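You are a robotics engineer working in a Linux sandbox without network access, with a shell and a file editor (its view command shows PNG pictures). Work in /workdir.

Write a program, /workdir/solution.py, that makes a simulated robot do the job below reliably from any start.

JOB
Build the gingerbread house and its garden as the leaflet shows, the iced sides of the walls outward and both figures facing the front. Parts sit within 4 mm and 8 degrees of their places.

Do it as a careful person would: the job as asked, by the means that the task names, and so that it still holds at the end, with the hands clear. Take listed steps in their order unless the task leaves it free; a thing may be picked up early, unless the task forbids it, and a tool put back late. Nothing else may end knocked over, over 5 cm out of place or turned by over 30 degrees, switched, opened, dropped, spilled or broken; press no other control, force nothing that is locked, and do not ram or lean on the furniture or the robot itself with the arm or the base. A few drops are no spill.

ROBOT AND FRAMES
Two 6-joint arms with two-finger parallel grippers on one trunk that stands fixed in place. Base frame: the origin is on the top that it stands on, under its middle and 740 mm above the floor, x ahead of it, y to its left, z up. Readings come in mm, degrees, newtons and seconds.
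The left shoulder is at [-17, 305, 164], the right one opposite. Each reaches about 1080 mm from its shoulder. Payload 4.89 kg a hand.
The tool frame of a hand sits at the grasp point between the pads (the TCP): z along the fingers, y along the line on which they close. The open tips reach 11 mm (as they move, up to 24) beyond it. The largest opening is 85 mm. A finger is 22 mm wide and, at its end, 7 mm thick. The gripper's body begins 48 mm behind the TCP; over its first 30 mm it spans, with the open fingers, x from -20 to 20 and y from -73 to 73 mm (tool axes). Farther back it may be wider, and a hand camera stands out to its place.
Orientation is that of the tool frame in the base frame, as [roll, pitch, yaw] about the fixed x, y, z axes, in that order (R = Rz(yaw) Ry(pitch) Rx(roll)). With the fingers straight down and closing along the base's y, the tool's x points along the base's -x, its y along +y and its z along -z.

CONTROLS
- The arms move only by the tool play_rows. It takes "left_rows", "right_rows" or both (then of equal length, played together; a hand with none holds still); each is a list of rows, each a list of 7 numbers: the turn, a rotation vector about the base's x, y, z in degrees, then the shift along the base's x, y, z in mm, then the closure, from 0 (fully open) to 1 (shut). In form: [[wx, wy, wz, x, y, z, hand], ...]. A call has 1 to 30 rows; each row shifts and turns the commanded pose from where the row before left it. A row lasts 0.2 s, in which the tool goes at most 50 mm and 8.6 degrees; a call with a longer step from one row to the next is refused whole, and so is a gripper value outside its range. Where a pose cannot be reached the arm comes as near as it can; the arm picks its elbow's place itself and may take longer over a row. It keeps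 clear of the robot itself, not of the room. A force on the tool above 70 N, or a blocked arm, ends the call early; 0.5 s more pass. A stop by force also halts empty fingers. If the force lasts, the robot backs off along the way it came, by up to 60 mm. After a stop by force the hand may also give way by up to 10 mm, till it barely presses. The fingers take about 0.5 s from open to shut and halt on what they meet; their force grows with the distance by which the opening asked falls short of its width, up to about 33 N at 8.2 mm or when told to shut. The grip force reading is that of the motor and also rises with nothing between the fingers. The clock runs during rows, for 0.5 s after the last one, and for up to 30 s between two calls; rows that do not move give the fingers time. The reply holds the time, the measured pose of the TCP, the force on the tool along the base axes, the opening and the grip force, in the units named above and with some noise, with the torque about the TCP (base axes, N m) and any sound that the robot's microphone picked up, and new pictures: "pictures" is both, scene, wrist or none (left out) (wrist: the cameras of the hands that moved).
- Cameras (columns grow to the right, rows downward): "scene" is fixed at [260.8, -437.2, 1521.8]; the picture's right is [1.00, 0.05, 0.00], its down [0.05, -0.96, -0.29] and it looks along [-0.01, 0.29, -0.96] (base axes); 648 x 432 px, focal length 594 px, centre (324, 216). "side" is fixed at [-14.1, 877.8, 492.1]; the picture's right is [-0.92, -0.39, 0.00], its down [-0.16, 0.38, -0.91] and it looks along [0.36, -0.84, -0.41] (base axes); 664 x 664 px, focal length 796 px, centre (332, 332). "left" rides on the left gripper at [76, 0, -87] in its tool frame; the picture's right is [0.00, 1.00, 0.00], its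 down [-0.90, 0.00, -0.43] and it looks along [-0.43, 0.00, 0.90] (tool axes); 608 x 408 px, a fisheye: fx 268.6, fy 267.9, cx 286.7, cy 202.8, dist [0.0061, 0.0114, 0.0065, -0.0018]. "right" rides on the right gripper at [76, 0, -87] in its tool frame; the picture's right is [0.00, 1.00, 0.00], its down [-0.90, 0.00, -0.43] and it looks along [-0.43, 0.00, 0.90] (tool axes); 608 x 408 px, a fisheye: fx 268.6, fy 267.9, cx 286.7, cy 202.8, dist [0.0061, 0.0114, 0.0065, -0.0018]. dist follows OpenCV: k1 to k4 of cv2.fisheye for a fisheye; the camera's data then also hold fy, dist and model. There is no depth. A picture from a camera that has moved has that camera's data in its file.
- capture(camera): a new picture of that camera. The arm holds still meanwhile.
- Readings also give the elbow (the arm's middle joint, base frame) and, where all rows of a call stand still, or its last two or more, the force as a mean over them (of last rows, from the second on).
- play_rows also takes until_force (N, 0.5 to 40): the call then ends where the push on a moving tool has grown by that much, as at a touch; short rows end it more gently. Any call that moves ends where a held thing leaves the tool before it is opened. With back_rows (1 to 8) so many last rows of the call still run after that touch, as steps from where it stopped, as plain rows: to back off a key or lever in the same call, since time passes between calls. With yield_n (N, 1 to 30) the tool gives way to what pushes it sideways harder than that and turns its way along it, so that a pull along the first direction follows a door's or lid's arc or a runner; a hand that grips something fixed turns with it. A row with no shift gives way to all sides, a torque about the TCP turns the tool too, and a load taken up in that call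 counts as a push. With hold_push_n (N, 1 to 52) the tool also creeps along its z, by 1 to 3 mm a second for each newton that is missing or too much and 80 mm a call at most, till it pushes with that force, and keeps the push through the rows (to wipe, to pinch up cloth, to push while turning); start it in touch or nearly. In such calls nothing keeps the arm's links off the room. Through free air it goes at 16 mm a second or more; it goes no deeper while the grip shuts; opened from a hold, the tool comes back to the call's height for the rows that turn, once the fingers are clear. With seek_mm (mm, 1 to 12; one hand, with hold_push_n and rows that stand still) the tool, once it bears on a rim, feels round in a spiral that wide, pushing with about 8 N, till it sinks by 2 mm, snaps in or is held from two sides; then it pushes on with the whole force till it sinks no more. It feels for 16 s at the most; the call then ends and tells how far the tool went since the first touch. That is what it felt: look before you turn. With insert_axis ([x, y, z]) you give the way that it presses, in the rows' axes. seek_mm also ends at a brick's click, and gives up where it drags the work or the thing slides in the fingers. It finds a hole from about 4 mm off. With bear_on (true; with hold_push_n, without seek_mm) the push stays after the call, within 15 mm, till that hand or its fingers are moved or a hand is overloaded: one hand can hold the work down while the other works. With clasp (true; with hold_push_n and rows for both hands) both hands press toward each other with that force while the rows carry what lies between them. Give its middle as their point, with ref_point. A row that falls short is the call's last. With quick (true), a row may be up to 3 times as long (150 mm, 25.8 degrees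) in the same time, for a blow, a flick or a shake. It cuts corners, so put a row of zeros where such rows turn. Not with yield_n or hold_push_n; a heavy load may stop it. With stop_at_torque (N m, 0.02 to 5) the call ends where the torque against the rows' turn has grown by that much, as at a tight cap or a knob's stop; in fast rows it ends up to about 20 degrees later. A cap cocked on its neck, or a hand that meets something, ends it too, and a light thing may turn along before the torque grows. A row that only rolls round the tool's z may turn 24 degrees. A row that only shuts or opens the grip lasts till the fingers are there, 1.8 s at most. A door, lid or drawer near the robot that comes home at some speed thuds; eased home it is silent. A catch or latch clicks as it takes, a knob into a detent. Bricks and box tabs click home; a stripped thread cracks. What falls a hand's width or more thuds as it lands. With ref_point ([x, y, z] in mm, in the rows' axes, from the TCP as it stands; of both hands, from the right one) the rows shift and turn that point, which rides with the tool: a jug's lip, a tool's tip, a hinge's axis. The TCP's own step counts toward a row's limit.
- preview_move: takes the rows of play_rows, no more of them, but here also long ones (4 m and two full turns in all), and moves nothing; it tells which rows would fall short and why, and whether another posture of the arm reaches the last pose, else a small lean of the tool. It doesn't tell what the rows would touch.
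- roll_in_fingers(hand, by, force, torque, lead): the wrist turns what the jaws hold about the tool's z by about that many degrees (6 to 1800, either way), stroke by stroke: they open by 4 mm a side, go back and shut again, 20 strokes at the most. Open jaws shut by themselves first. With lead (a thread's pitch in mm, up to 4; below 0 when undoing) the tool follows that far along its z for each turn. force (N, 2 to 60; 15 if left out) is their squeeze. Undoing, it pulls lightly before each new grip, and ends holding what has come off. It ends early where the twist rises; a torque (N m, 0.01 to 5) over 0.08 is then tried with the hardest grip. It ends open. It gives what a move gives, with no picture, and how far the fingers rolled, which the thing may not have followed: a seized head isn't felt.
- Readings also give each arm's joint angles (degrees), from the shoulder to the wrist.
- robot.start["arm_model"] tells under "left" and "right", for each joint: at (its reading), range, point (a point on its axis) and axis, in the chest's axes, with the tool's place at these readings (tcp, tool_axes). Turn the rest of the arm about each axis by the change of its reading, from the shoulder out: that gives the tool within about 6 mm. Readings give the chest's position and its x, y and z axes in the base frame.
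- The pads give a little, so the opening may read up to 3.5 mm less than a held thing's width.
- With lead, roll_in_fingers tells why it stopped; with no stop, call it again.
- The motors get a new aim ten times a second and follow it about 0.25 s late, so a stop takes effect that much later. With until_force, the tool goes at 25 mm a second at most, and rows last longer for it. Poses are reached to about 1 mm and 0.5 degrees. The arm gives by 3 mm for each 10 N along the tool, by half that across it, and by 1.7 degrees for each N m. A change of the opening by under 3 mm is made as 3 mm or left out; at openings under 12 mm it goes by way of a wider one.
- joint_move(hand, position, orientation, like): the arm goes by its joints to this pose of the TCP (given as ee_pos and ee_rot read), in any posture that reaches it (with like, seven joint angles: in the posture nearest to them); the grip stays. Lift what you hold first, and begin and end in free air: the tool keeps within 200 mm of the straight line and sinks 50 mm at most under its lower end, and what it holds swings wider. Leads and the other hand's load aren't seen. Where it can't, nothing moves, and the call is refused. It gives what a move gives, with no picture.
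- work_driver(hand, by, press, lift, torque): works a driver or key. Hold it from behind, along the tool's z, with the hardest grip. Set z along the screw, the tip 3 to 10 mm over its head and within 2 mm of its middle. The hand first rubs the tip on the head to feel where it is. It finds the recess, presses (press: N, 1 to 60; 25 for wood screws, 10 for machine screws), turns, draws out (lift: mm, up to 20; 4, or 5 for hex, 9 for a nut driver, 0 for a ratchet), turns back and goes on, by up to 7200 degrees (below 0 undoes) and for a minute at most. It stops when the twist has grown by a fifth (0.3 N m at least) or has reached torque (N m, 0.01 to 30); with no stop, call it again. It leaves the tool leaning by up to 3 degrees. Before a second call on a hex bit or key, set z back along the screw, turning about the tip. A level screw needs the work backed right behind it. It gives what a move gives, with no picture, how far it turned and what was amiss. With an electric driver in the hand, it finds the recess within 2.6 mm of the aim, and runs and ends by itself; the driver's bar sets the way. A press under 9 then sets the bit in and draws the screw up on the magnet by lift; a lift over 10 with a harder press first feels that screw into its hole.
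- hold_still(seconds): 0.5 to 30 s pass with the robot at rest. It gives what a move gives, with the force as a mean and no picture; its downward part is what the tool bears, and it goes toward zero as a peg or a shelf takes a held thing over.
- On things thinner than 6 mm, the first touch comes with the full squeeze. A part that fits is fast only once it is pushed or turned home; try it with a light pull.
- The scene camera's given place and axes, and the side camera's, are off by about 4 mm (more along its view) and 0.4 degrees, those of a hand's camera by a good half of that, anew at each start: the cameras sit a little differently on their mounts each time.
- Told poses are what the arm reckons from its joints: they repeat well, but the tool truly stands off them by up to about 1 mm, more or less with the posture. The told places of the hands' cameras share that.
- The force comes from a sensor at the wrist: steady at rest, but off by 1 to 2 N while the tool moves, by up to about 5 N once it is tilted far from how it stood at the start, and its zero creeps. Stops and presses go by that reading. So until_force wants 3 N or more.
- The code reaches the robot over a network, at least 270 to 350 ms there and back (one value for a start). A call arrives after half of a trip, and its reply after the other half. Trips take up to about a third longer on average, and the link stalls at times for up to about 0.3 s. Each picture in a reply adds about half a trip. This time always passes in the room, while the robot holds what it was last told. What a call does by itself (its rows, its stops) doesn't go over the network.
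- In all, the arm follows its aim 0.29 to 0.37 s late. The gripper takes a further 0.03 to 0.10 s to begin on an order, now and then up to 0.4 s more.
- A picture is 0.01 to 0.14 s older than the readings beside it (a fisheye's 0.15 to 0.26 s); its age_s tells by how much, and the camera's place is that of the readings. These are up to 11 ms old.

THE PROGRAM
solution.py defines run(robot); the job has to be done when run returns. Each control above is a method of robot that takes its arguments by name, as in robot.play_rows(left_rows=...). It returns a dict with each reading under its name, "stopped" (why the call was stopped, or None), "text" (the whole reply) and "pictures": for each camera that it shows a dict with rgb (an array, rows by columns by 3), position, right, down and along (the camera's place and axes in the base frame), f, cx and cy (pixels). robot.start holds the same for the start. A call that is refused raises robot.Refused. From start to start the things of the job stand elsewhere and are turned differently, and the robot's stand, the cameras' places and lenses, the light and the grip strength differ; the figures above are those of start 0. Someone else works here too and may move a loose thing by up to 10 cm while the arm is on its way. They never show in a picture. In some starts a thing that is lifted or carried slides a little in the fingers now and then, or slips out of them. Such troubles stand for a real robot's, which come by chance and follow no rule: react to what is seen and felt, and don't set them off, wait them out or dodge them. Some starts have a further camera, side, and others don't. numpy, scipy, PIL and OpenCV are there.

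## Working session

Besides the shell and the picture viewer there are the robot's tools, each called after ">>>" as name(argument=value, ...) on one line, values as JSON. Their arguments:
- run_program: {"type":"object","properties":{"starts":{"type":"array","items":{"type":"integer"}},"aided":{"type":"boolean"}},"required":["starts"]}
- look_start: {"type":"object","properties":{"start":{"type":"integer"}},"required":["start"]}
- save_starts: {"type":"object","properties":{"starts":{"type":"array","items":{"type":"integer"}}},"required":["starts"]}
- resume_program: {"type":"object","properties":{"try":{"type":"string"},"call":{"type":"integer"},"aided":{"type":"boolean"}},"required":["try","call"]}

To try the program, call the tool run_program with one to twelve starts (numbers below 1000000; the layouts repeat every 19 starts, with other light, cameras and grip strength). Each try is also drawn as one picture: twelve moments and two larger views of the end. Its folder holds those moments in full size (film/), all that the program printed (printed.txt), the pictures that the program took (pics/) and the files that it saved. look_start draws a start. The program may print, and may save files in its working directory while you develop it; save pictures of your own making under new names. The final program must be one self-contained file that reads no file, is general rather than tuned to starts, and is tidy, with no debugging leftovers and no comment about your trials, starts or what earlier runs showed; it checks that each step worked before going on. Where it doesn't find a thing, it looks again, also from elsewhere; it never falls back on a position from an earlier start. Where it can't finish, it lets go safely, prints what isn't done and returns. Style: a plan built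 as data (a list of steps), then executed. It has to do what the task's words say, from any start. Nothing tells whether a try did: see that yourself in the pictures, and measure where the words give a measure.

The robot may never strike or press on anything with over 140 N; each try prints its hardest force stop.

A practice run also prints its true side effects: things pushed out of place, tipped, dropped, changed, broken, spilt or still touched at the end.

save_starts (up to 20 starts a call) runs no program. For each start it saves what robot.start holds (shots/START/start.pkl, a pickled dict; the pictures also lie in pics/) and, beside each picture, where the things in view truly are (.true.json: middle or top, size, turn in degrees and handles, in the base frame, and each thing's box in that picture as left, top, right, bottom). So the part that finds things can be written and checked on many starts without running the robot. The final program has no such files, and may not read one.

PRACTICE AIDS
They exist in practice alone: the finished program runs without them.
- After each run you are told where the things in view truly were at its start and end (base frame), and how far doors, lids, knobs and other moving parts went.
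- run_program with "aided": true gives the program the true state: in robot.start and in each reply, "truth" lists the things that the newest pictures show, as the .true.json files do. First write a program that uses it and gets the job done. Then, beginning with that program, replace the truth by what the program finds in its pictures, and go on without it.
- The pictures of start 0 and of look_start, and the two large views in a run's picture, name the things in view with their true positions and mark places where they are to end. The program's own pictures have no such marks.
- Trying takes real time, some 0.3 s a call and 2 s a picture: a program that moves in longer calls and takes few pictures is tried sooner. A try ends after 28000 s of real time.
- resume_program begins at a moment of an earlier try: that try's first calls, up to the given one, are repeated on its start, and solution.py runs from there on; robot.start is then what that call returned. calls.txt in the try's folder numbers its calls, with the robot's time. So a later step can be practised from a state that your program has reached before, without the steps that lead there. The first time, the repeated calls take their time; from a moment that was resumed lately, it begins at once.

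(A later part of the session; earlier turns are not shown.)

```bash
cd /workdir; cat src/60_scene.py src/70_work.py | tail -c +29001; cat src/25_plan.py
```

```text
oad onto a free patch of the table, however it is held, and opens the fingers."""
        part, reach = arm.load, 1.5 * arm.load.shape.radius
        spots = self.random.uniform([200, -520, 0], [600, 660, 360], (300, 3))
        lows = np.array([pose(x, y, finger_reach(arm.opening) + 6, yaw=yaw) @ FINGERS_DOWN for x, y, yaw in spots])
        others = [body for body in self.bodies if body is not part]
        room = room_among(carried(lows, np.zeros((1, 4))), others, table=False, enough=reach + 40)
        for low in lows[np.argsort(norm(lows[:, :3, 3] - arm.tool[:3, 3]) / 20 - room)][:40]:
            joints = joints_at(arm.side, [low, raised(low, 2 * reach), raised(low, 2 * reach + FAR)], JOINT_RESERVE)
            if arm.room(joints, ignore=[part], alone=True).min() > 0 and (way := arm.route(joints[1])) is not None:
                arm.follow(way)
                arm.feel([low], force=3)
                self.bodies.remove(arm.unload())
                arm.open_to(arm.grip.opening)
                return arm.move(raised(arm.tool, FAR), step=12)
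        raise Setback(f"there is no place to put the {part.name} down")

    def lay_aside(self, arm):
        stopovers = self.stopovers(arm.load) if self.fumbles < 4 else []
        costs = [self.load_costs(arm, stopover).min() + 5 * (stopover.name == "table") for stopover in stopovers]
        if min(costs, default=np.inf) == np.inf:
            return self.let_go(arm)
        self.set_down(arm, stopovers[np.argmin(costs)])

    def carry_out(self, step, tries):
        """Takes the step, or a step toward it."""
        for arm in self.arms:
            if arm.load:
                fitting = arm.load.kind is step.kind and self.fumbles < 3 and self.load_costs(arm, step).min() < np.inf
                return self.set_down(arm, step) if fitting else self.lay_aside(arm)
        for part in self.spares(step.kind):
            if part in self.unsure:
                self.inspect(part)
        step, pick = self.choose(step, shuffle=0.4 * tries)
        self.pick(pick.arm, pick.part, pick.grip, pick.hold)
        if self.load_costs(pick.arm, step).min() < np.inf:
            self.set_down(pick.arm, step)

    def withdraw(self):
        """Takes the hands out from among the things, as far as the arms reach."""
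        for arm in self.arms:
            goals = np.array([(raised if arm.load else backed)(arm.tool, RETREAT * share) for share in (1, 0.5)])
            goals = goals[~np.isnan(joints_at(arm.side, goals)[:, 0])]
            if len(goals) and arm.room(arm.joints)[0] < TRAVEL_ROOM and arm.tool[2, 3] < 200:
                with contextlib.suppress(Setback):
                    arm.feel(goals[:1], force=8)

    def build(self):
        """Works through the plan. After a setback, and at the end, the whole table is looked over."""
        tries, in_doubt = collections.Counter(), False
        while (pending := self.pending()) or in_doubt:
            step = pending[0] if pending else PLAN[-1]
            if tries[step] == TRIES:
                return
            try:
                if in_doubt:
                    self.withdraw()
                    self.take_stock()
                    in_doubt = False
                else:
                    self.carry_out(step, tries[step])
                    tries[step] += 1
                    in_doubt = not self.pending()
            except Setback as setback:
                print(f"{step.name}: {setback}")
                tries[step] += 1
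                in_doubt = True

    def work(self):
        for arm in self.arms:
            arm.move(raised(arm.tool, max(380 - arm.tool[2, 3], 0)))
        self.calibrate(self.take_stock())
        self.build()

    def leave(self):
        """Puts down what is still held, and takes the hands well clear."""
        self.withdraw()
        for arm in self.arms:
            with contextlib.suppress(Setback):
                if arm.load:
                    self.let_go(arm)
                arm.park()


def run(robot):
    builder = Builder(robot)
    for stage in (builder.work, builder.leave):
        try:
            stage()
        except (Setback, robot.Refused) as trouble:
            print(f"Stopped: {trouble}")
    pending = builder.pending()
    print("Not done: " + ", ".join(step.name for step in pending) if pending else "The house and its garden are built.")
# ----------------------------------------------------------------------------
# The kinds of parts, and the plan that the leaflet shows
# ----------------------------------------------------------------------------


def finger_reach(opening):
    """How far the fingertips stand beyond the tool's origin."""
    return math.sqrt(57.2 ** 2 - (opening / 2 - 6.5) ** 2) - 33.2


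@dataclass(frozen=True, eq=False)
class Grip:
    """A way to hold a part."""
    width: float  # between the pads
    opening: float  # on the way there and back
    squeezes: tuple  # by how much less the opening is asked, try after try: enough to hold, too little to dent
    depth: float  # how far behind their tips the pads meet the part
    slide: tuple  # how far the part may be off in the fingers, in the tool's axes
    holds: np.ndarray  # tool poses in the part's frame
    costs: np.ndarray  # how much each of them is disliked
    ball: bool = False  # whether it is for a ball, which is taken from above, however its stem points

    def holds_for(self, world):
        """The holds and their costs for a part in this pose."""
        if not self.ball:
            return self.holds, self.costs
        holds = inv(world) @ pose(*world[:3, 3]) @ self.holds
        askew = np.abs(holds[:, 2, 1])
        return holds[askew < 0.84], (self.costs + 3 * askew + 10 * np.maximum(askew - 0.6, 0))[askew < 0.84]


def pinch(width, squeezes, depth, slide, spots, tilts, arounds=(0, 180), offset=0, cost=0.0, spun=(0,), ball=False, margin=9):
    """The pads meet the part at one of the spots, `offset` from their middle toward their lower edge.

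    A spot is a frame with y along the closing line and z toward an untilted hand. Earlier spots are preferred.
    The hand is tilted about the closing line, turned around the spot's z, and spun about the part's z."""
    holds = np.array([[pose(yaw=spin) @ spot @ pose(pitch=tilt, yaw=around) @ pose(-offset, yaw=flip) @ FINGERS_DOWN
                       for spin, around, tilt, flip in itertools.product(spun, arounds, tilts, (0, 180))] for spot in spots])
    costs = cost + np.repeat(0.3 * np.arange(len(spots)), holds.shape[1])
    return Grip(width, width + margin, squeezes, depth, slide, backed(holds.reshape(-1, 4, 4), finger_reach(width) - depth), costs, ball)


def stepwise(first):
    return tuple(first + 0.6 * k for k in range(8))


def by_faces(*spots):
    """A grip for a flat part that stands, at one of these (x, z) spots."""
    return pinch(THICKNESS, (0.5, 0.55, 0.6, 0.65, 0.7, 0.8, 1.4, 2), 9, (5, 0.5, 5, 0.8, 5, 0.8),
                 [pose(x, 0, z) for x, z in spots], range(-60, 61, 12), arounds=[0])


def by_edges(width, *spots):
    """A grip for a plate that lies on either face: the corners of the pads stop just short of the ground."""
    faces = [spot @ pose(pitch=face) @ pose(z=THICKNESS / 2 - 1) for spot in spots for face in (0, 180)]
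    return pinch(width, stepwise(2), 3, (3, 1.5, 3, 3, 12, 3), faces, (12, 24, 36, 48, 60), offset=8, cost=4)


def across(x, z, slope=0):
    """A spot in the middle plane of a flat part, for fingers that close along its x, or at a slope to it."""
    return pose(x, 0, z, pitch=-slope) @ pose(pitch=90, yaw=90)


@dataclass(frozen=True, eq=False)
class Kind:
    name: str
    shape: Shape
    grips: list
    rests: list  # the poses in which it can rest on bare ground
    stands: list  # the poses in which it can stand in a rack
    play: tuple  # how far it may be off where it rests


def flat_kind(name, shape, *grips, on_end=()):
    rests = [shape.resting(pose(roll=roll)) for roll in (90, -90, 0)]
    stands = [pose(), *(shape.resting(pose(pitch=side * pitch) @ pose(*-shape.middle * UP)) for pitch in on_end for side in (-1, 1))]
    return Kind(name, shape, grips, rests, stands, (3, 2, 2, 1.5, 1.5, 3))


def roof_kind():
    shape, gumdrop, around = roof_shape(), [pose(z=14.5)], range(0, 360, 15)
    width, slide = 2 * GUMDROP_RADIUS, (2, 2, 2, 4, 4, 5)
    grips = [pinch(width, stepwise(2.7), 5, slide, gumdrop, [0], around[:12]),
             pinch(width, stepwise(2.7), 3.5, slide, gumdrop, (12, 24), around, offset=5, cost=1.5),
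             pinch(width, stepwise(2.7), 3.5, slide, gumdrop, (36, 48), around, offset=7.5, cost=2.5),
             by_edges(75, *(pose(x, 0, THICKNESS / 2) for x in (0, -30, 30)))]
    rests = [pose(), shape.resting(pose(roll=155)), shape.resting(pose(pitch=165))]
    stands = [shape.resting(pose(pitch=90, yaw=90) @ pose(z=-THICKNESS / 2))]
    return Kind("roof panel", shape, grips, rests, stands, (4, 4, 2, 1.5, 1.5, 4))


def stick_kind():
    shape, spots = stick_shape(), [pose(x) for x in (0, 15, -15, 35, -35)]
    grips = [pinch(2 * STICK_RADIUS, stepwise(1.6), 3, (4, 0.7, 2, 1, 5, 1), spots, [0], [0]),
             pinch(2 * STICK_RADIUS, stepwise(1.6), 2.5, (4, 0.7, 2, 1, 8, 1), spots, (10, 25, 40), offset=8.5, cost=2)]
    return Kind("candy stick", shape, grips, [shape.resting(pose())], [], (4, 4, 2, 0, 2, 4))


def lollipop_kind(name, colour):
    shape, around = lollipop_shape(colour), range(0, 360, 15)
    width, slide = 2 * BALL_RADIUS, (2, 1, 2, 8, 8, 8)
    grips = [pinch(width, stepwise(2.5), 7.5, slide, [pose()], range(0, 61, 10), around, ball=True),
             pinch(width, stepwise(2.5), 5, slide, [pose()], range(20, 61, 10), around, offset=6, cost=1, ball=True),
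             pinch(width, stepwise(2.5), 4, slide, [pose(roll=roll) for roll in (0, 9, -9)], range(-48, 49, 12), [0],
                   offset=6.5, cost=2, spun=range(0, 360, 10), ball=True, margin=7)]
    return Kind(name, shape, grips, [shape.resting(pose(roll=roll)) for roll in (80, 0)], [], (4, 4, 4, 7, 7, 0))


TREE_TIERS = by_edges(42.8, across(0, 30.5)), by_edges(30.8, across(0, 49))
GABLE = flat_kind("gable", gable_shape(), by_faces((0, 87), (0, 93), (30, 66), (-30, 66)),
                  by_edges(76, across(30, 35, 70), across(-30, 35, -70)), on_end=[106.5])
WALL = flat_kind("wall", wall_shape(), by_faces((0, 45), (0, 49), (30, 45), (-30, 45)),
                 by_edges(56, *(across(x, 28, 90) for x in (0, 28, -28))), on_end=[90])
FORKED = flat_kind("forked tree half", forked_shape(), by_faces((0, 47), (0, 51)), *TREE_TIERS)
POINTED = flat_kind("pointed tree half", pointed_shape(), by_faces((0, 71), (0, 72), (0, 58)), *TREE_TIERS)
MAN = flat_kind("gingerbread man", man_shape(), by_faces((0, 54), (0, 59), (-5, 59), (5, 59)),
                by_edges(43.4, across(0, 38.8)), by_edges(20.2, across(0, 54)))
SNOWMAN = flat_kind("snowman", snowman_shape(), by_faces((0, 54), (0, 60), (-5, 60), (5, 60)),
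                    by_edges(22.6, across(0, 45)), by_edges(31.4, across(0, 24)))
FENCE = flat_kind("fence", fence_shape(), by_faces((0, 26), (0, 30), (24, 27), (-24, 27)), by_edges(72, across(0, 25)),
                  pinch(72, stepwise(2), 8, (3, 1, 4, 2, 5, 2), [pose(z=24, yaw=90)], range(0, 49, 12), cost=2))
ROOF = roof_kind()
STICK = stick_kind()
ORANGE_LOLLIPOP = lollipop_kind("orange lollipop", ORANGE)
PURPLE_LOLLIPOP = lollipop_kind("purple lollipop", PURPLE)


@dataclass(frozen=True, eq=False)
class Step:
    name: str
    kind: Kind
    place: np.ndarray  # the part's pose on the board
    way: tuple  # the poses that it passes on its way there; it is let go in the last
    socket: bool = False  # whether the place is a socket, in which a lollipop has room to lean


def slotted(name, kind, x, y, yaw=0, drop=RAIL_TOP - BOARD_TOP):
    """A step in which the part goes straight down, the last `drop` mm of it between other things."""
    place = pose(x, y, BOARD_TOP, yaw=yaw)
    return Step(name, kind, place, (raised(place, drop + 6), raised(place, -0.5)))


def socketed(kind, x, y):
    """A step in which a lollipop's stem goes down into its socket."""
    place = pose(x, y, BOARD_TOP + BALL_HEIGHT)
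    return Step(kind.name, kind, place, (raised(place, SOCKET_TOP - BOARD_TOP + 6), raised(place, -0.5)), socket=True)


def walling(name, side):
    """A step in which a wall comes down askew between the gables, is turned square, and goes into its rails."""
    place = pose(46.5 * side, 36, BOARD_TOP, yaw=90 * side)
    askew = place @ pose(y=18, yaw=25)
    return Step(name, WALL, place, (raised(askew, 103), raised(askew, 14), raised(place, 14), raised(place, -0.5)))


def roofing(name, yaw):
    """A step in which a panel is laid on the gables a little too far up, and then drawn down to their hooks."""
    notch = pose(0, 36, BOARD_TOP, yaw=yaw) @ pose(58.4, 0, 55, pitch=ROOF_PITCH)
    place = notch @ pose(-37.5, yaw=90)
    return Step(name, ROOF, place, tuple(place @ pose(0, y, z) for y, z in ((2.5, 13), (2.5, 2.5), (1, 0.5))))


RIDGE = pose(0, 36, 122, yaw=90)
PLAN = [
    slotted("back gable", GABLE, 0, 84.5, yaw=180),
    slotted("front gable", GABLE, 0, -12.5),
    walling("left wall", -1),
    walling("right wall", 1),
    roofing("left roof panel", 180),
    roofing("right roof panel", 0),
    Step("candy stick", STICK, RIDGE, (raised(RIDGE, 12), raised(RIDGE, 3.5))),
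    slotted("left forked tree half", FORKED, -108, 52, yaw=-90),
    slotted("right forked tree half", FORKED, 108, 52, yaw=90),
    slotted("left pointed tree half", POINTED, -108, 52, drop=60),
    slotted("right pointed tree half", POINTED, 108, 52, drop=60),
    slotted("gingerbread man", MAN, -34, -58),
    slotted("snowman", SNOWMAN, 40, -58),
    socketed(ORANGE_LOLLIPOP, -108, -34),
    socketed(PURPLE_LOLLIPOP, 108, -34),
    slotted("left fence", FENCE, -96, -90),
    slotted("right fence", FENCE, 96, -90),
]
```

```bash
cd /workdir; cat dev/lib.py; cat dev/rec.py; cat dev/exp2.py; ls runs/016_start9; tail -30 runs/016_start9/log.txt | cut -c1-250
```

```text
import sys, json, glob, pickle, os, time
for f in sorted(glob.glob('/workdir/src/*.py')):
    exec(compile(open(f).read(), f, 'exec'))
def loadpic(path):
    d=json.load(open(path[:-4]+'.json')); d['rgb']=cv2.imread(path)[...,::-1].copy(); return d
def pics(run,cam=''):
    return sorted(glob.glob(f'{run}/pics/*{cam}.png'),key=lambda f:(int(os.path.basename(f).split('_')[0]),f))
def save(path,rgb):
    k=min(1,1500/max(rgb.shape)); rgb=cv2.resize(rgb,None,fx=k,fy=k,interpolation=cv2.INTER_AREA) if k<1 else rgb
    cv2.imwrite(path,np.ascontiguousarray(np.clip(rgb,0,255).astype(np.uint8)[...,::-1]))
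def grid(ims,n):
    h=max(i.shape[0] for i in ims); w=max(i.shape[1] for i in ims)
    ims=[np.pad(i,((0,h-i.shape[0]),(0,w-i.shape[1]),(0,0))) for i in ims]
    while len(ims)%n: ims.append(np.zeros_like(ims[0]))
    return np.vstack([np.hstack(ims[i:i+n]) for i in range(0,len(ims),n)])
def rect(view,T,x0,x1,y0,y1,res,step=10,plane='xy'):
    u,v=np.meshgrid(np.arange(x0,x1,res),np.arange(y1,y0,-res))
    P=np.stack([u,v,0*u],-1) if plane=='xy' else np.stack([u,0*u,v],-1)
    px=view.project(apply(T,P)).astype(np.float32)
    im=np.clip(cv2.remap(view.rgb,px[...,0],px[...,1],cv2.INTER_CUBIC),0,255).astype(np.uint8)
    if step:
        for x in range(int(np.ceil(x0/step))*step,int(x1),step):
            a=int(round((x-x0)/res)); cv2.putText(im,str(x),(a-10,12),0,0.33,(0,0,0),1)
            for y in range(int(np.floor(y1/step))*step,int(y0),-step): cv2.circle(im,(a,int(round((y1-y)/res))),1,(255,0,255),-1)
        for y in range(int(np.floor(y1/step))*step,int(y0),-step): cv2.putText(im,str(y),(2,int((y1-y)/res)+4),0,0.33,(0,0,0),1)
    return im
def overlay(view,bodies,show,k=3,crop=True,spacing=3.0,pad=15):
    im=np.clip(cv2.resize(view.rgb,None,fx=k,fy=k,interpolation=cv2.INTER_CUBIC),0,255).astype(np.uint8); allp=[]
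    for b in show:
        e=Edges(view,b,bodies,spacing); e.match(1.5); px,_=e.locate(); allp.append(px)
        for p,w,m in zip(px,e.weights,e.misses()):
            q=((p+0.5)*k-0.5)*16
            cv2.circle(im,(int(q[0]),int(q[1])),16,(0,200,0) if w>0 and abs(m)<0.6 else (255,255,0) if w>0 else (255,0,255),-1,cv2.LINE_AA,4)
    allp=np.concatenate(allp)
    if crop and len(allp):
        lo=np.maximum(allp.min(0)-pad,0).astype(int)*k; hi=(allp.max(0)+pad).astype(int)*k; im=im[lo[1]:hi[1],lo[0]:hi[0]]
    return im
def render(view,bodies,s=1):
    h,w=view.rgb.shape[:2]; px=np.stack(np.meshgrid(np.arange(0,w,s),np.arange(0,h,s)),-1).astype(float)
    return view.draw(bodies,px)[0]
def show6(T): 
    return np.r_[T[:3,3],Rotation.from_matrix(T[:3,:3]).as_euler('xyz',degrees=True)].round(2)
np.set_printoptions(suppress=True,linewidth=200)
def recorded(run):
    """the log of a run, with the pictures put back"""
    log=pickle.load(open(run+'/rec.pkl','rb'))
    for name,kw,r in log[1:]:
        pass
    files=[f for f in pics(run)][len(log[0][2]['pictures']):]; k=0
    for name,kw,r in log[1:]:
        for c,p in r.get('pictures',{}).items():
            assert c in files[k],(c,files[k]); p['file']=files[k]; k+=1
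    return log
def withrgb(p): return {**p,'rgb':cv2.imread(p['file'])[...,::-1].copy()}
class _R: pass
def views_of(run,mounts=None):
    log=recorded(run); rb=_R(); rb.start=log[0][2]; L,R=Arm(rb,'left',[]),Arm(rb,'right',[]); L.other,R.other=R,L; A={'left':L,'right':R}; V=[]
    for i,(name,kw,r) in enumerate(log[1:],1):
        if name=='capture':
            a=A[kw['camera']]; v=View(withrgb(r['pictures'][a.name]),a.hand,a.mount,np.concatenate([a.balls(),a.other.balls(),MAST])); v.call=i; V.append(v)
        for a in A.values():
            if a.name+'_ee_pos' in r and a.name+'_rows' in kw: a.read(r)
    return V,A,log
def survey_run(s): return glob.glob(f'/workdir/runs/00[45]_start{s}')[0]
def fixed_view(p,balls=None):
    u,_,vt=np.linalg.svd(np.array([p['right'],p['down'],p['along']]).T); T=np.eye(4); T[:3,:3]=u@vt; T[:3,3]=p['position']
    return View(p,Body('h',None,T),Body('m',None,np.eye(4)),MAST if balls is None else balls)
def shape_fit(P,make,items,names,reach=2.0,iters=3,extra=None,sigma=1.0):
    """items: (view, body, bodies, make-args)"""
    extra=extra or {}
    for it in range(iters+1):
        cache={}
        for v,b,bodies,arg in items:
            if arg not in cache:
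                S=make(P,*arg); shape=Shape(S)
                cache[arg]=shape,np.array([(np.concatenate([t.points[s.edges[:,:2]] for s,t in zip(S,make({**P,n:P[n]+0.01},*arg))])-shape.ends)/0.01 for n in names])
            b.shape=cache[arg][0]
        if it==iters: break
        col={b:len(names)+6*i for i,b in enumerate(extra)}; N=len(names)+6*len(extra); Js=[];rs=[];ws=[]
        for v,b,bodies,arg in items:
            D=cache[arg][1]; e=Edges(v,b,bodies,3.0); e.match(reach); sl=e.slopes()
            d=D[:,e.edge,0]*(1-e.fraction[:,None])+D[:,e.edge,1]*e.fraction[:,None]
            J=np.zeros((len(e.points),N)); J[:,:len(names)]=np.einsum('pnk,nk->np',d,sl[0][1][:,:3])
            for l,j in sl:
                if l in col: J[:,col[l]:col[l]+6]+=j
            Js.append(J);rs.append(e.misses());ws.append(e.weights)
        J=np.concatenate(Js);r=np.concatenate(rs);w=np.concatenate(ws); x=np.zeros(N)
        sp=np.maximum(np.concatenate([np.ones(len(names))*sigma,*extra.values()]),1e-4)
        for sc in (reach*.8,reach*.5,0.7,0.7):
            ww=w/(1+((r+J@x)/sc)**2)**2
            x=np.linalg.solve(J.T@(J*ww[:,None])+np.diag(sp**-2.),-J.T@(ww*r))
        for i,n in enumerate(names): P[n]+=x[i]
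        for b in extra: b.local=b.local@twisted(x[col[b]:col[b]+6])
    print('fit',len(r),(w>0).mean().round(2),np.median(np.abs((r+J@x)[w>0])).round(3),{k:round(float(P[k]),1) for k in names})
def run3_views(idx):
    run='/workdir/runs/003_start17'; log=json.load(open(run+'/log.json')); P=pics(run)[4:]
    M={'left':Body('m',None,CAMERA_MOUNT@pose(2.08,.27,-3,-.14,0,-.14)),'right':Body('m',None,CAMERA_MOUNT@pose(1.87,1.14,3.09,-.11,-.09,.13))}
    def tool(i,h):
        k=h[0].upper(); T=np.eye(4);T[:3,3]=log[i][k][0];T[:3,:3]=log[i][k][1];return T
    V=[]
    for i in idx:
        balls=np.concatenate([carried(tool(i,h)[None],hand_balls(log[i][h[0].upper()][2]))[0] for h in M]); h=log[i]['cam']
        V.append(View(loadpic(P[i]),Body('h',None,tool(i,h)),M[h],balls))
    return V
SHAPES=None
def state_bodies(st):
    global SHAPES
    if SHAPES is None:
        SHAPES={k.name:k for k in globals().values() if isinstance(k,Kind)}; SHAPES['board']=board_shape(); SHAPES['leaflet']=leaflet_shape(); SHAPES[1]=tray_shape(1); SHAPES[-1]=tray_shape(-1)
    B=[]; nt=0
    for n,T,par in st['bodies']:
        if n=='tray': s=SHAPES[(-1,1)[nt]]; nt+=1
        else: s=SHAPES[n]
        b=Body(n,s.shape,T,None,s) if isinstance(s,Kind) else Body(n,s,T); b.par=par; B.append(b)
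    return B
class Run:
    def __init__(s,name):
        s.dir=glob.glob(f'/workdir/runs/{name}')[0]; s.log=recorded(s.dir); s.states=pickle.load(open(s.dir+'/states.pkl','rb'))
    def state(s,call): return next((st for st in s.states if st['call']>=call),s.states[-1])
    def arms(s,call):
        rb=_R(); rb.start=s.log[0][2]; L,R=Arm(rb,'left',[]),Arm(rb,'right',[]); L.other,R.other=R,L; A={'left':L,'right':R}
        for name,kw,r in s.log[1:call+1]:
            for a in A.values():
                if a.name+'_ee_pos' in r and a.name+'_rows' in kw: a.read(r)
        return A
    def view(s,call):
        name,kw,r=s.log[call]; assert name=='capture',name; A=s.arms(call); a=A[kw['camera']]; st=s.state(call); a.mount.local=st['mounts'][a.name]
        for x in A.values():
            if gap(x.tool,st['tools'][x.name])[0]<3: x.hand.local=st['tools'][x.name]
        return View(withrgb(r['pictures'][a.name]),a.hand,a.mount,np.concatenate([a.balls(),a.other.balls(),MAST]))
    def show(s,call,names,k=3,pad=15,near=None):
        v=s.view(call); B=state_bodies(s.state(call)); bd=next(b for b in B if b.name=='board')
        sel=[b for b in B if any(n in b.name for n in names) and (b.par in('hand','board') or b.name=='board' or near=='all')]
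        return overlay(v,B,sel,k=k,pad=pad)
    def calls(s,a,b):
        for i in range(a,b+1):
            name,kw,r=s.log[i]
            if name=='capture': print(i,'capture',kw['camera'],r['pictures'][kw['camera']]['file'][-14:]); continue
            for h in('left','right'):
                if h+'_rows' in kw: print(i,h,len(kw[h+'_rows']),'t',r['time'],r[h+'_ee_pos'],r[h+'_ee_rot'],'w',r[h+'_grip_width'],'F',r[h+'_ft_force'],{k:v for k,v in kw.items() if 'rows' not in k} or '',(r['stopped'] or '')[:30])
def row_tools(T,rows):
    out=[]; T=T.copy()
    for row in rows:
        T=T.copy(); T[:3,:3]=Rotation.from_rotvec(row[:3],degrees=True).as_matrix()@T[:3,:3]; T[:3,3]+=row[3:6]; out.append(T)
    return np.array(out)
def best_faces(runs,name,side=-1,n=4,pars=('hand','board','tray',None),axis=1):
    """views that show a part's face best: (quality, run, call, index of body)"""
    out=[]
    for R in runs:
        for c,(nm,kw,r) in enumerate(R.log):
            if nm!='capture': continue
            st=R.state(c)
            if st['call']-c>3 or st['call']<c: continue
            p=r['pictures'][kw['camera']]; eye=np.array(p['position'])
            for k,(bn,T,par) in enumerate(st['bodies']):
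                if bn==name and par in pars:
                    d=eye-apply(T,[0,0,30] if axis==1 else [0,0,0]); 
                    if unit(-d)@p['along']>0.8: out.append((side*unit(d)@T[:3,axis]/norm(d)**2*1e4,R,c,k))
    return sorted(out,key=lambda o:-o[0])[:n]
def items_for(runs,name,limit={},pars=('board','tray'),dist=270,nominal=True,every=1,play=(0.6,0.3,0.2,0.3,0.1,0.3)):
    items=[]; extra={}
    for R in runs:
        shared={}
        for c,(nm,kw,r) in enumerate(R.log):
            if nm!='capture' or c>limit.get(R.dir.split('/')[-1],1e9): continue
            st=R.state(c)
            if st['call']-c>3 or st['call']<c: continue
            p=r['pictures'][kw['camera']]; eye=np.array(p['position']); v=None
            for k,(bn,T,par) in enumerate(st['bodies']):
                d=apply(T,[0,0,20])-eye
                if bn==name and par in pars and norm(d)<dist and unit(d)@p['along']>0.6:
                    if v is None:
                        v=R.view(c); B=state_bodies(st); G=[b for b in B if b.name in('board','tray') and norm(b.world[:2,3]-T[:2,3])<200]
                        if G: fit([v],B,G,{v.hand:HAND_SLOP})
                    b=B[k]
                    if par=='board':
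                        bd=next(x for x in B if x.name=='board'); s=min((s for s in PLAN if s.kind.name==name),key=lambda s:norm((bd.world@s.place)[:3,3]-T[:3,3]))
                        if nominal: b.local=bd.world@s.place
                    items.append((v,b,B,())); extra[b]=play
    items=items[::every]
    return items,{it[1]:extra[it[1]] for it in items}


import pickle, time, traceback
np.set_printoptions(suppress=True, linewidth=200)
LOGF = None
def show6(T):
    return np.r_[T[:3,3],Rotation.from_matrix(T[:3,:3]).as_euler('xyz',degrees=True)].round(1)
def LOG(*a):
    print(f'[{len(REC.log)-1} p{REC.npic} t{REC.now:.0f}]', *a, file=LOGF, flush=True)
class Recorder:
    def __init__(self, robot):
        self._r = robot; self.Refused = robot.Refused; self.start = robot.start; self.log = [('start', {}, self.strip(robot.start))]; self.wall = {}; self.now = 0; self.npic = 0; self.states = []
    def strip(self, r):
        r = dict(r)
        if 'pictures' in r: r['pictures'] = {c: {k: v for k, v in p.items() if k != 'rgb'} for c, p in r['pictures'].items()}
        return r
    def __getattr__(self, name):
        def call(**kw):
            t = time.time(); r = getattr(self._r, name)(**kw); self.log.append((name, kw, self.strip(r)))
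            w = self.wall.setdefault(name, [0, 0]); w[0] += 1; w[1] += time.time() - t
            self.now = r.get('time', self.now); self.npic += len(r.get('pictures', {}))
            h = 'left' if 'left_rows' in kw else 'right'
            if r.get('stopped'): LOG('   stopped:', r['stopped'], r.get(h + '_ft_force'))
            elif 'until_force' in kw: LOG('   felt', r.get(h + '_ft_force'))
            for line in r.get('text', '').splitlines():
                if 'sound' in line.lower() or 'heard' in line.lower(): LOG('   ', line[:200])
            return r
        return call
def snapshot(self):
    return dict(call=len(REC.log) - 1, bodies=[(b.name, b.world.copy(), b.parent.name.replace('seat', 'hand') if b.parent else None) for b in self.bodies],
                mounts={a.name: a.mount.local for a in self.arms}, tools={a.name: a.tool for a in self.arms})
def _wrap(cls, name, after=None, before=None):
    f = getattr(cls, name, None)
    if f is None: return
    def g(self, *a, **k):
        t = time.process_time(); b = before(self, *a, **k) if before else None
        r = f(self, *a, **k)
        if after: after(self, r, b, time.process_time() - t, *a, **k)
        return r
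    setattr(cls, name, g)
def _m0(self, views, play, *a, **k): return {b: b.local for b in play}
def _m1(self, r, b, cpu, views, play, *a, **k):
    LOG('   fit', len(views), '; '.join(f'{x.name} {r[x].share:.2f}/{r[x].expected:.0f} {twist_of(inv(b[x]) @ x.local).round(1) if x in b else ""}' for x in r if r[x].expected > 8), f'cpu {cpu:.1f}')
    REC.states.append(snapshot(self))
_wrap(Scene, 'measure', _m1, _m0)
def _s1(self, r, b, cpu, *a, **k):
    LOG('survey lost', [x.name for x in r], f'cpu {cpu:.0f}'); REC.states.append(snapshot(self))
    for x in self.bodies:
        if not x.parent: LOG('      ', x.name, show6(x.world))
_wrap(Scene, 'survey', _s1)
_wrap(Scene, 'calibrate', lambda self, r, b, cpu, *a: LOG('mounts', [twist_of(inv(CAMERA_MOUNT) @ x.mount.local).round(2) for x in self.arms], 'board', show6(self.board.world)))
_wrap(Builder, 'carry_out', None, lambda self, step, *a: LOG('STEP', step.name, *a))
_wrap(Builder, 'pick', None, lambda self, arm, part, grip, hold: LOG('  pick', arm.name, part.name, show6(part.world), 'grip', part.kind.grips.index(grip), 'tilt %.0f' % tilt_of(part.world @ hold), 'tool in part', show6(hold)))
def _d1(self, r, part, cpu, arm, step):
    off = min((twist_of(inv(step.place @ t) @ part.local) for t in part.shape.symmetries), key=lambda w: norm(w[3:]))
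    LOG('  placed', step.name, 'off by', off.round(1))
_wrap(Builder, 'set_down', _d1, lambda self, arm, step: arm.load)
_wrap(Arm, 'open_to', lambda self, r, b, cpu, opening: self.force > 0.5 and LOG('   grip', round(opening, 2), '->', self.opening, self.force))
def _c1(self, r, b, cpu, arm, views, doubt):
    LOG('   held', 'doubt' if doubt else '', twist_of(inv(b) @ arm.seat.local).round(1), 'w', arm.opening, arm.force, 'on board', show6(inv(self.board.world) @ arm.load.world), f'cpu {cpu:.1f}')
_wrap(Builder, 'check_load', _c1, lambda self, arm, *a: arm.seat.local)
def _cs(self, r, b, cpu, arm, views):
    LOG('   held', 'doubt', '[stem]', r, len(views), 'turned %.1f' % math.degrees(math.acos(min(1, b[:3, 2] @ arm.load.world[:3, 2]))), 'w', arm.opening, arm.force, 'on board', show6(inv(self.board.world) @ arm.load.world), f'cpu {cpu:.1f}')
_wrap(Builder, 'check_stem', _cs, lambda self, arm, *a: arm.load.world)
_fs = find_stem
def find_stem(*a):
    r = _fs(*a); LOG('    lead %.1f' % r[1]); return r
_wrap(Scene, 'inspect', lambda self, r, b, cpu, part: LOG('  inspected', part.name, show6(b), '->', show6(part.world), f'cpu {cpu:.0f}'), lambda self, part: part.world)
_wrap(Planner, 'choose', lambda self, r, b, cpu, *a, **k: LOG('  chose', r[0].name, show6(self.board.world @ r[0].place), 'cost %.1f' % r[1].cost, f'cpu {cpu:.0f}'))
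_wrap(Builder, 'let_go', None, lambda self, arm: LOG('  let go'))
_init = Setback.__init__
def _si(self, *a): _init(self, *a); LOG('SETBACK', *a)
Setback.__init__ = _si
_run = run
def run(robot):
    global REC, LOGF
    LOGF = open('log.txt', 'w'); REC = Recorder(robot); t = time.time()
    try:
        _run(REC)
    except Exception:
        print(traceback.format_exc()[-700:]); LOG(traceback.format_exc())
    finally:
        pickle.dump(REC.log, open('rec.pkl', 'wb')); pickle.dump(REC.states, open('states.pkl', 'wb'))
        LOG('wall %.0f cpu %.0f' % (time.time() - t, time.process_time()), {k: (v[0], round(v[1])) for k, v in REC.wall.items()})


def true_tilt(place):
    for name, kw, r in REC.log[::-1][:2]:
        for t in r.get('truth', []):
            if t['name'] == 'lollipop' and norm(np.array(t['centre'][:2]) - place[:2, 3]) < 20:
                return t['tilt']
    return -1


def _run(robot):
    global LEAN
    B = Builder(robot)
    for arm in B.arms:
        arm.move(raised(arm.tool, max(380 - arm.tool[2, 3], 0)))
    B.calibrate(B.take_stock())
    forced = set()
    holder_of = Planner.holder_of
    Planner.holder_of = lambda self, step: None if step in forced else holder_of(self, step)
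    rng = np.random.default_rng(int(robot.start['left_ee_pos'][0] * 10))
    modes = list(rng.permutation([1.8, -1.8, 0.0, 2.8, -2.8, 1.8, -1.8, 1.0]))
    done = []
    release = Builder.release

    def spy(self, arm, step, place, eyes):
        part, tool = arm.load, arm.tool
        release(self, arm, step, place, eyes)
        if step.socket:
            P = B.board.world @ step.place; off = (part.world - P)[:3, 3]; d = unit(np.cross(tool[:3, 1], UP))
            LOG('RESULT', step.name[0], 'lean', LEAN, 'grasps', B.grasps[part], 'tooltilt %.0f' % tilt_of(tool), 'd.z %.2f' % (d @ tool[:3, 2]), 'askew %.2f' % tool[2, 1],
                'true', true_tilt(P), 'along %.1f across %.1f' % (off @ d, off @ np.cross(UP, d)), 'r %.1f' % norm(off[:2]))
            done.append(step)
    Builder.release = spy

    def final(tag):
        for step in PLAN[13:15]:
            for part in [p for p in B.bodies if p.kind is step.kind]:
                P = B.board.world @ step.place
                if norm((part.world - P)[:3, 3]) < 15:
                    v = B.close_views(part); tt = true_tilt(P); B.measure(v, {**B.ground_near(part), part: part.kind.play})
                    LOG('LATER', tag, step.name[0], 'true', tt, 'r %.1f' % norm((part.world - B.board.world @ step.place)[:2, 3]))

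    for trial in range(6):
        step = PLAN[13 + trial % 2]; forced.add(step); LEAN = modes[trial]; done.clear()
        for tries in range(5):
            try:
                B.carry_out(step, tries)
            except Setback:
                try:
                    B.withdraw(); B.take_stock()
                except Setback:
                    pass
            if done: break
        forced.clear()
    for step in PLAN[15:]:
        try:
            B.carry_out(step, 0)
        except Setback:
            B.withdraw(); B.take_stock()
    final('fences')
    B.leave()
calls.txt
film
film.png
log.txt
pics
printed.txt
rec.pkl
solution.py
states.pkl
[18 p4 t42]        leaflet [413.7 270.9   0.    0.   -0.  -92.4]
[18 p4 t42]        roof panel [184.9 387.    7.2   0.6  -0.3 -88.4]
[18 p4 t42]        roof panel [192.9 -89.9   8.2   1.4   0.3 -89.8]
[18 p4 t42]        candy stick [ 256.7 -102.2   15.4    0.    -0.1   90.1]
[18 p4 t42]        orange lollipop [232.5 570.   11.   80.1  -0.3 178.4]
[18 p4 t42]        purple lollipop [ 158.8 -222.8   20.2   87.4    3.8  104.7]
[27 p7 t99] SETBACK the right arm did not arrive (it fell short)
[27 p7 t99] Traceback (most recent call last):
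  File "solution.py", line 2156, in run
    _run(REC)
    ~~~~^^^^^
  File "solution.py", line 2177, in _run
    B.calibrate(B.take_stock())
    ~~~~~~~~~~~^^^^^^^^^^^^^^^^
  File "solution.py", line 2114, in g
    r = f(self, *a, **k)
  File "solution.py", line 1600, in calibrate
    close += self.watch(arm, corners, close)
             ~~~~~~~~~~^^^^^^^^^^^^^^^^^^^^^
  File "solution.py", line 1647, in watch
    arm.follow(way)
    ~~~~~~~~~~^^^^^
  File "solution.py", line 1409, in follow
    self.arrive(skeleton(self.side, rows)[1], leeway=10)
    ~~~~~~~~~~~^^^^^^^^^^^^^^^^^^^^^^^^^^^^^^^^^^^^^^^^^
  File "solution.py", line 1332, in arrive
    raise Setback(f"the {self.name} arm did not arrive ({stopped or 'it fell short'})")
<run_path>.Setback: the right arm did not arrive (it fell short)

[27 p7 t99] wall 561 cpu 90 {'play_rows': (20, 32), 'capture': (7, 7)}
```

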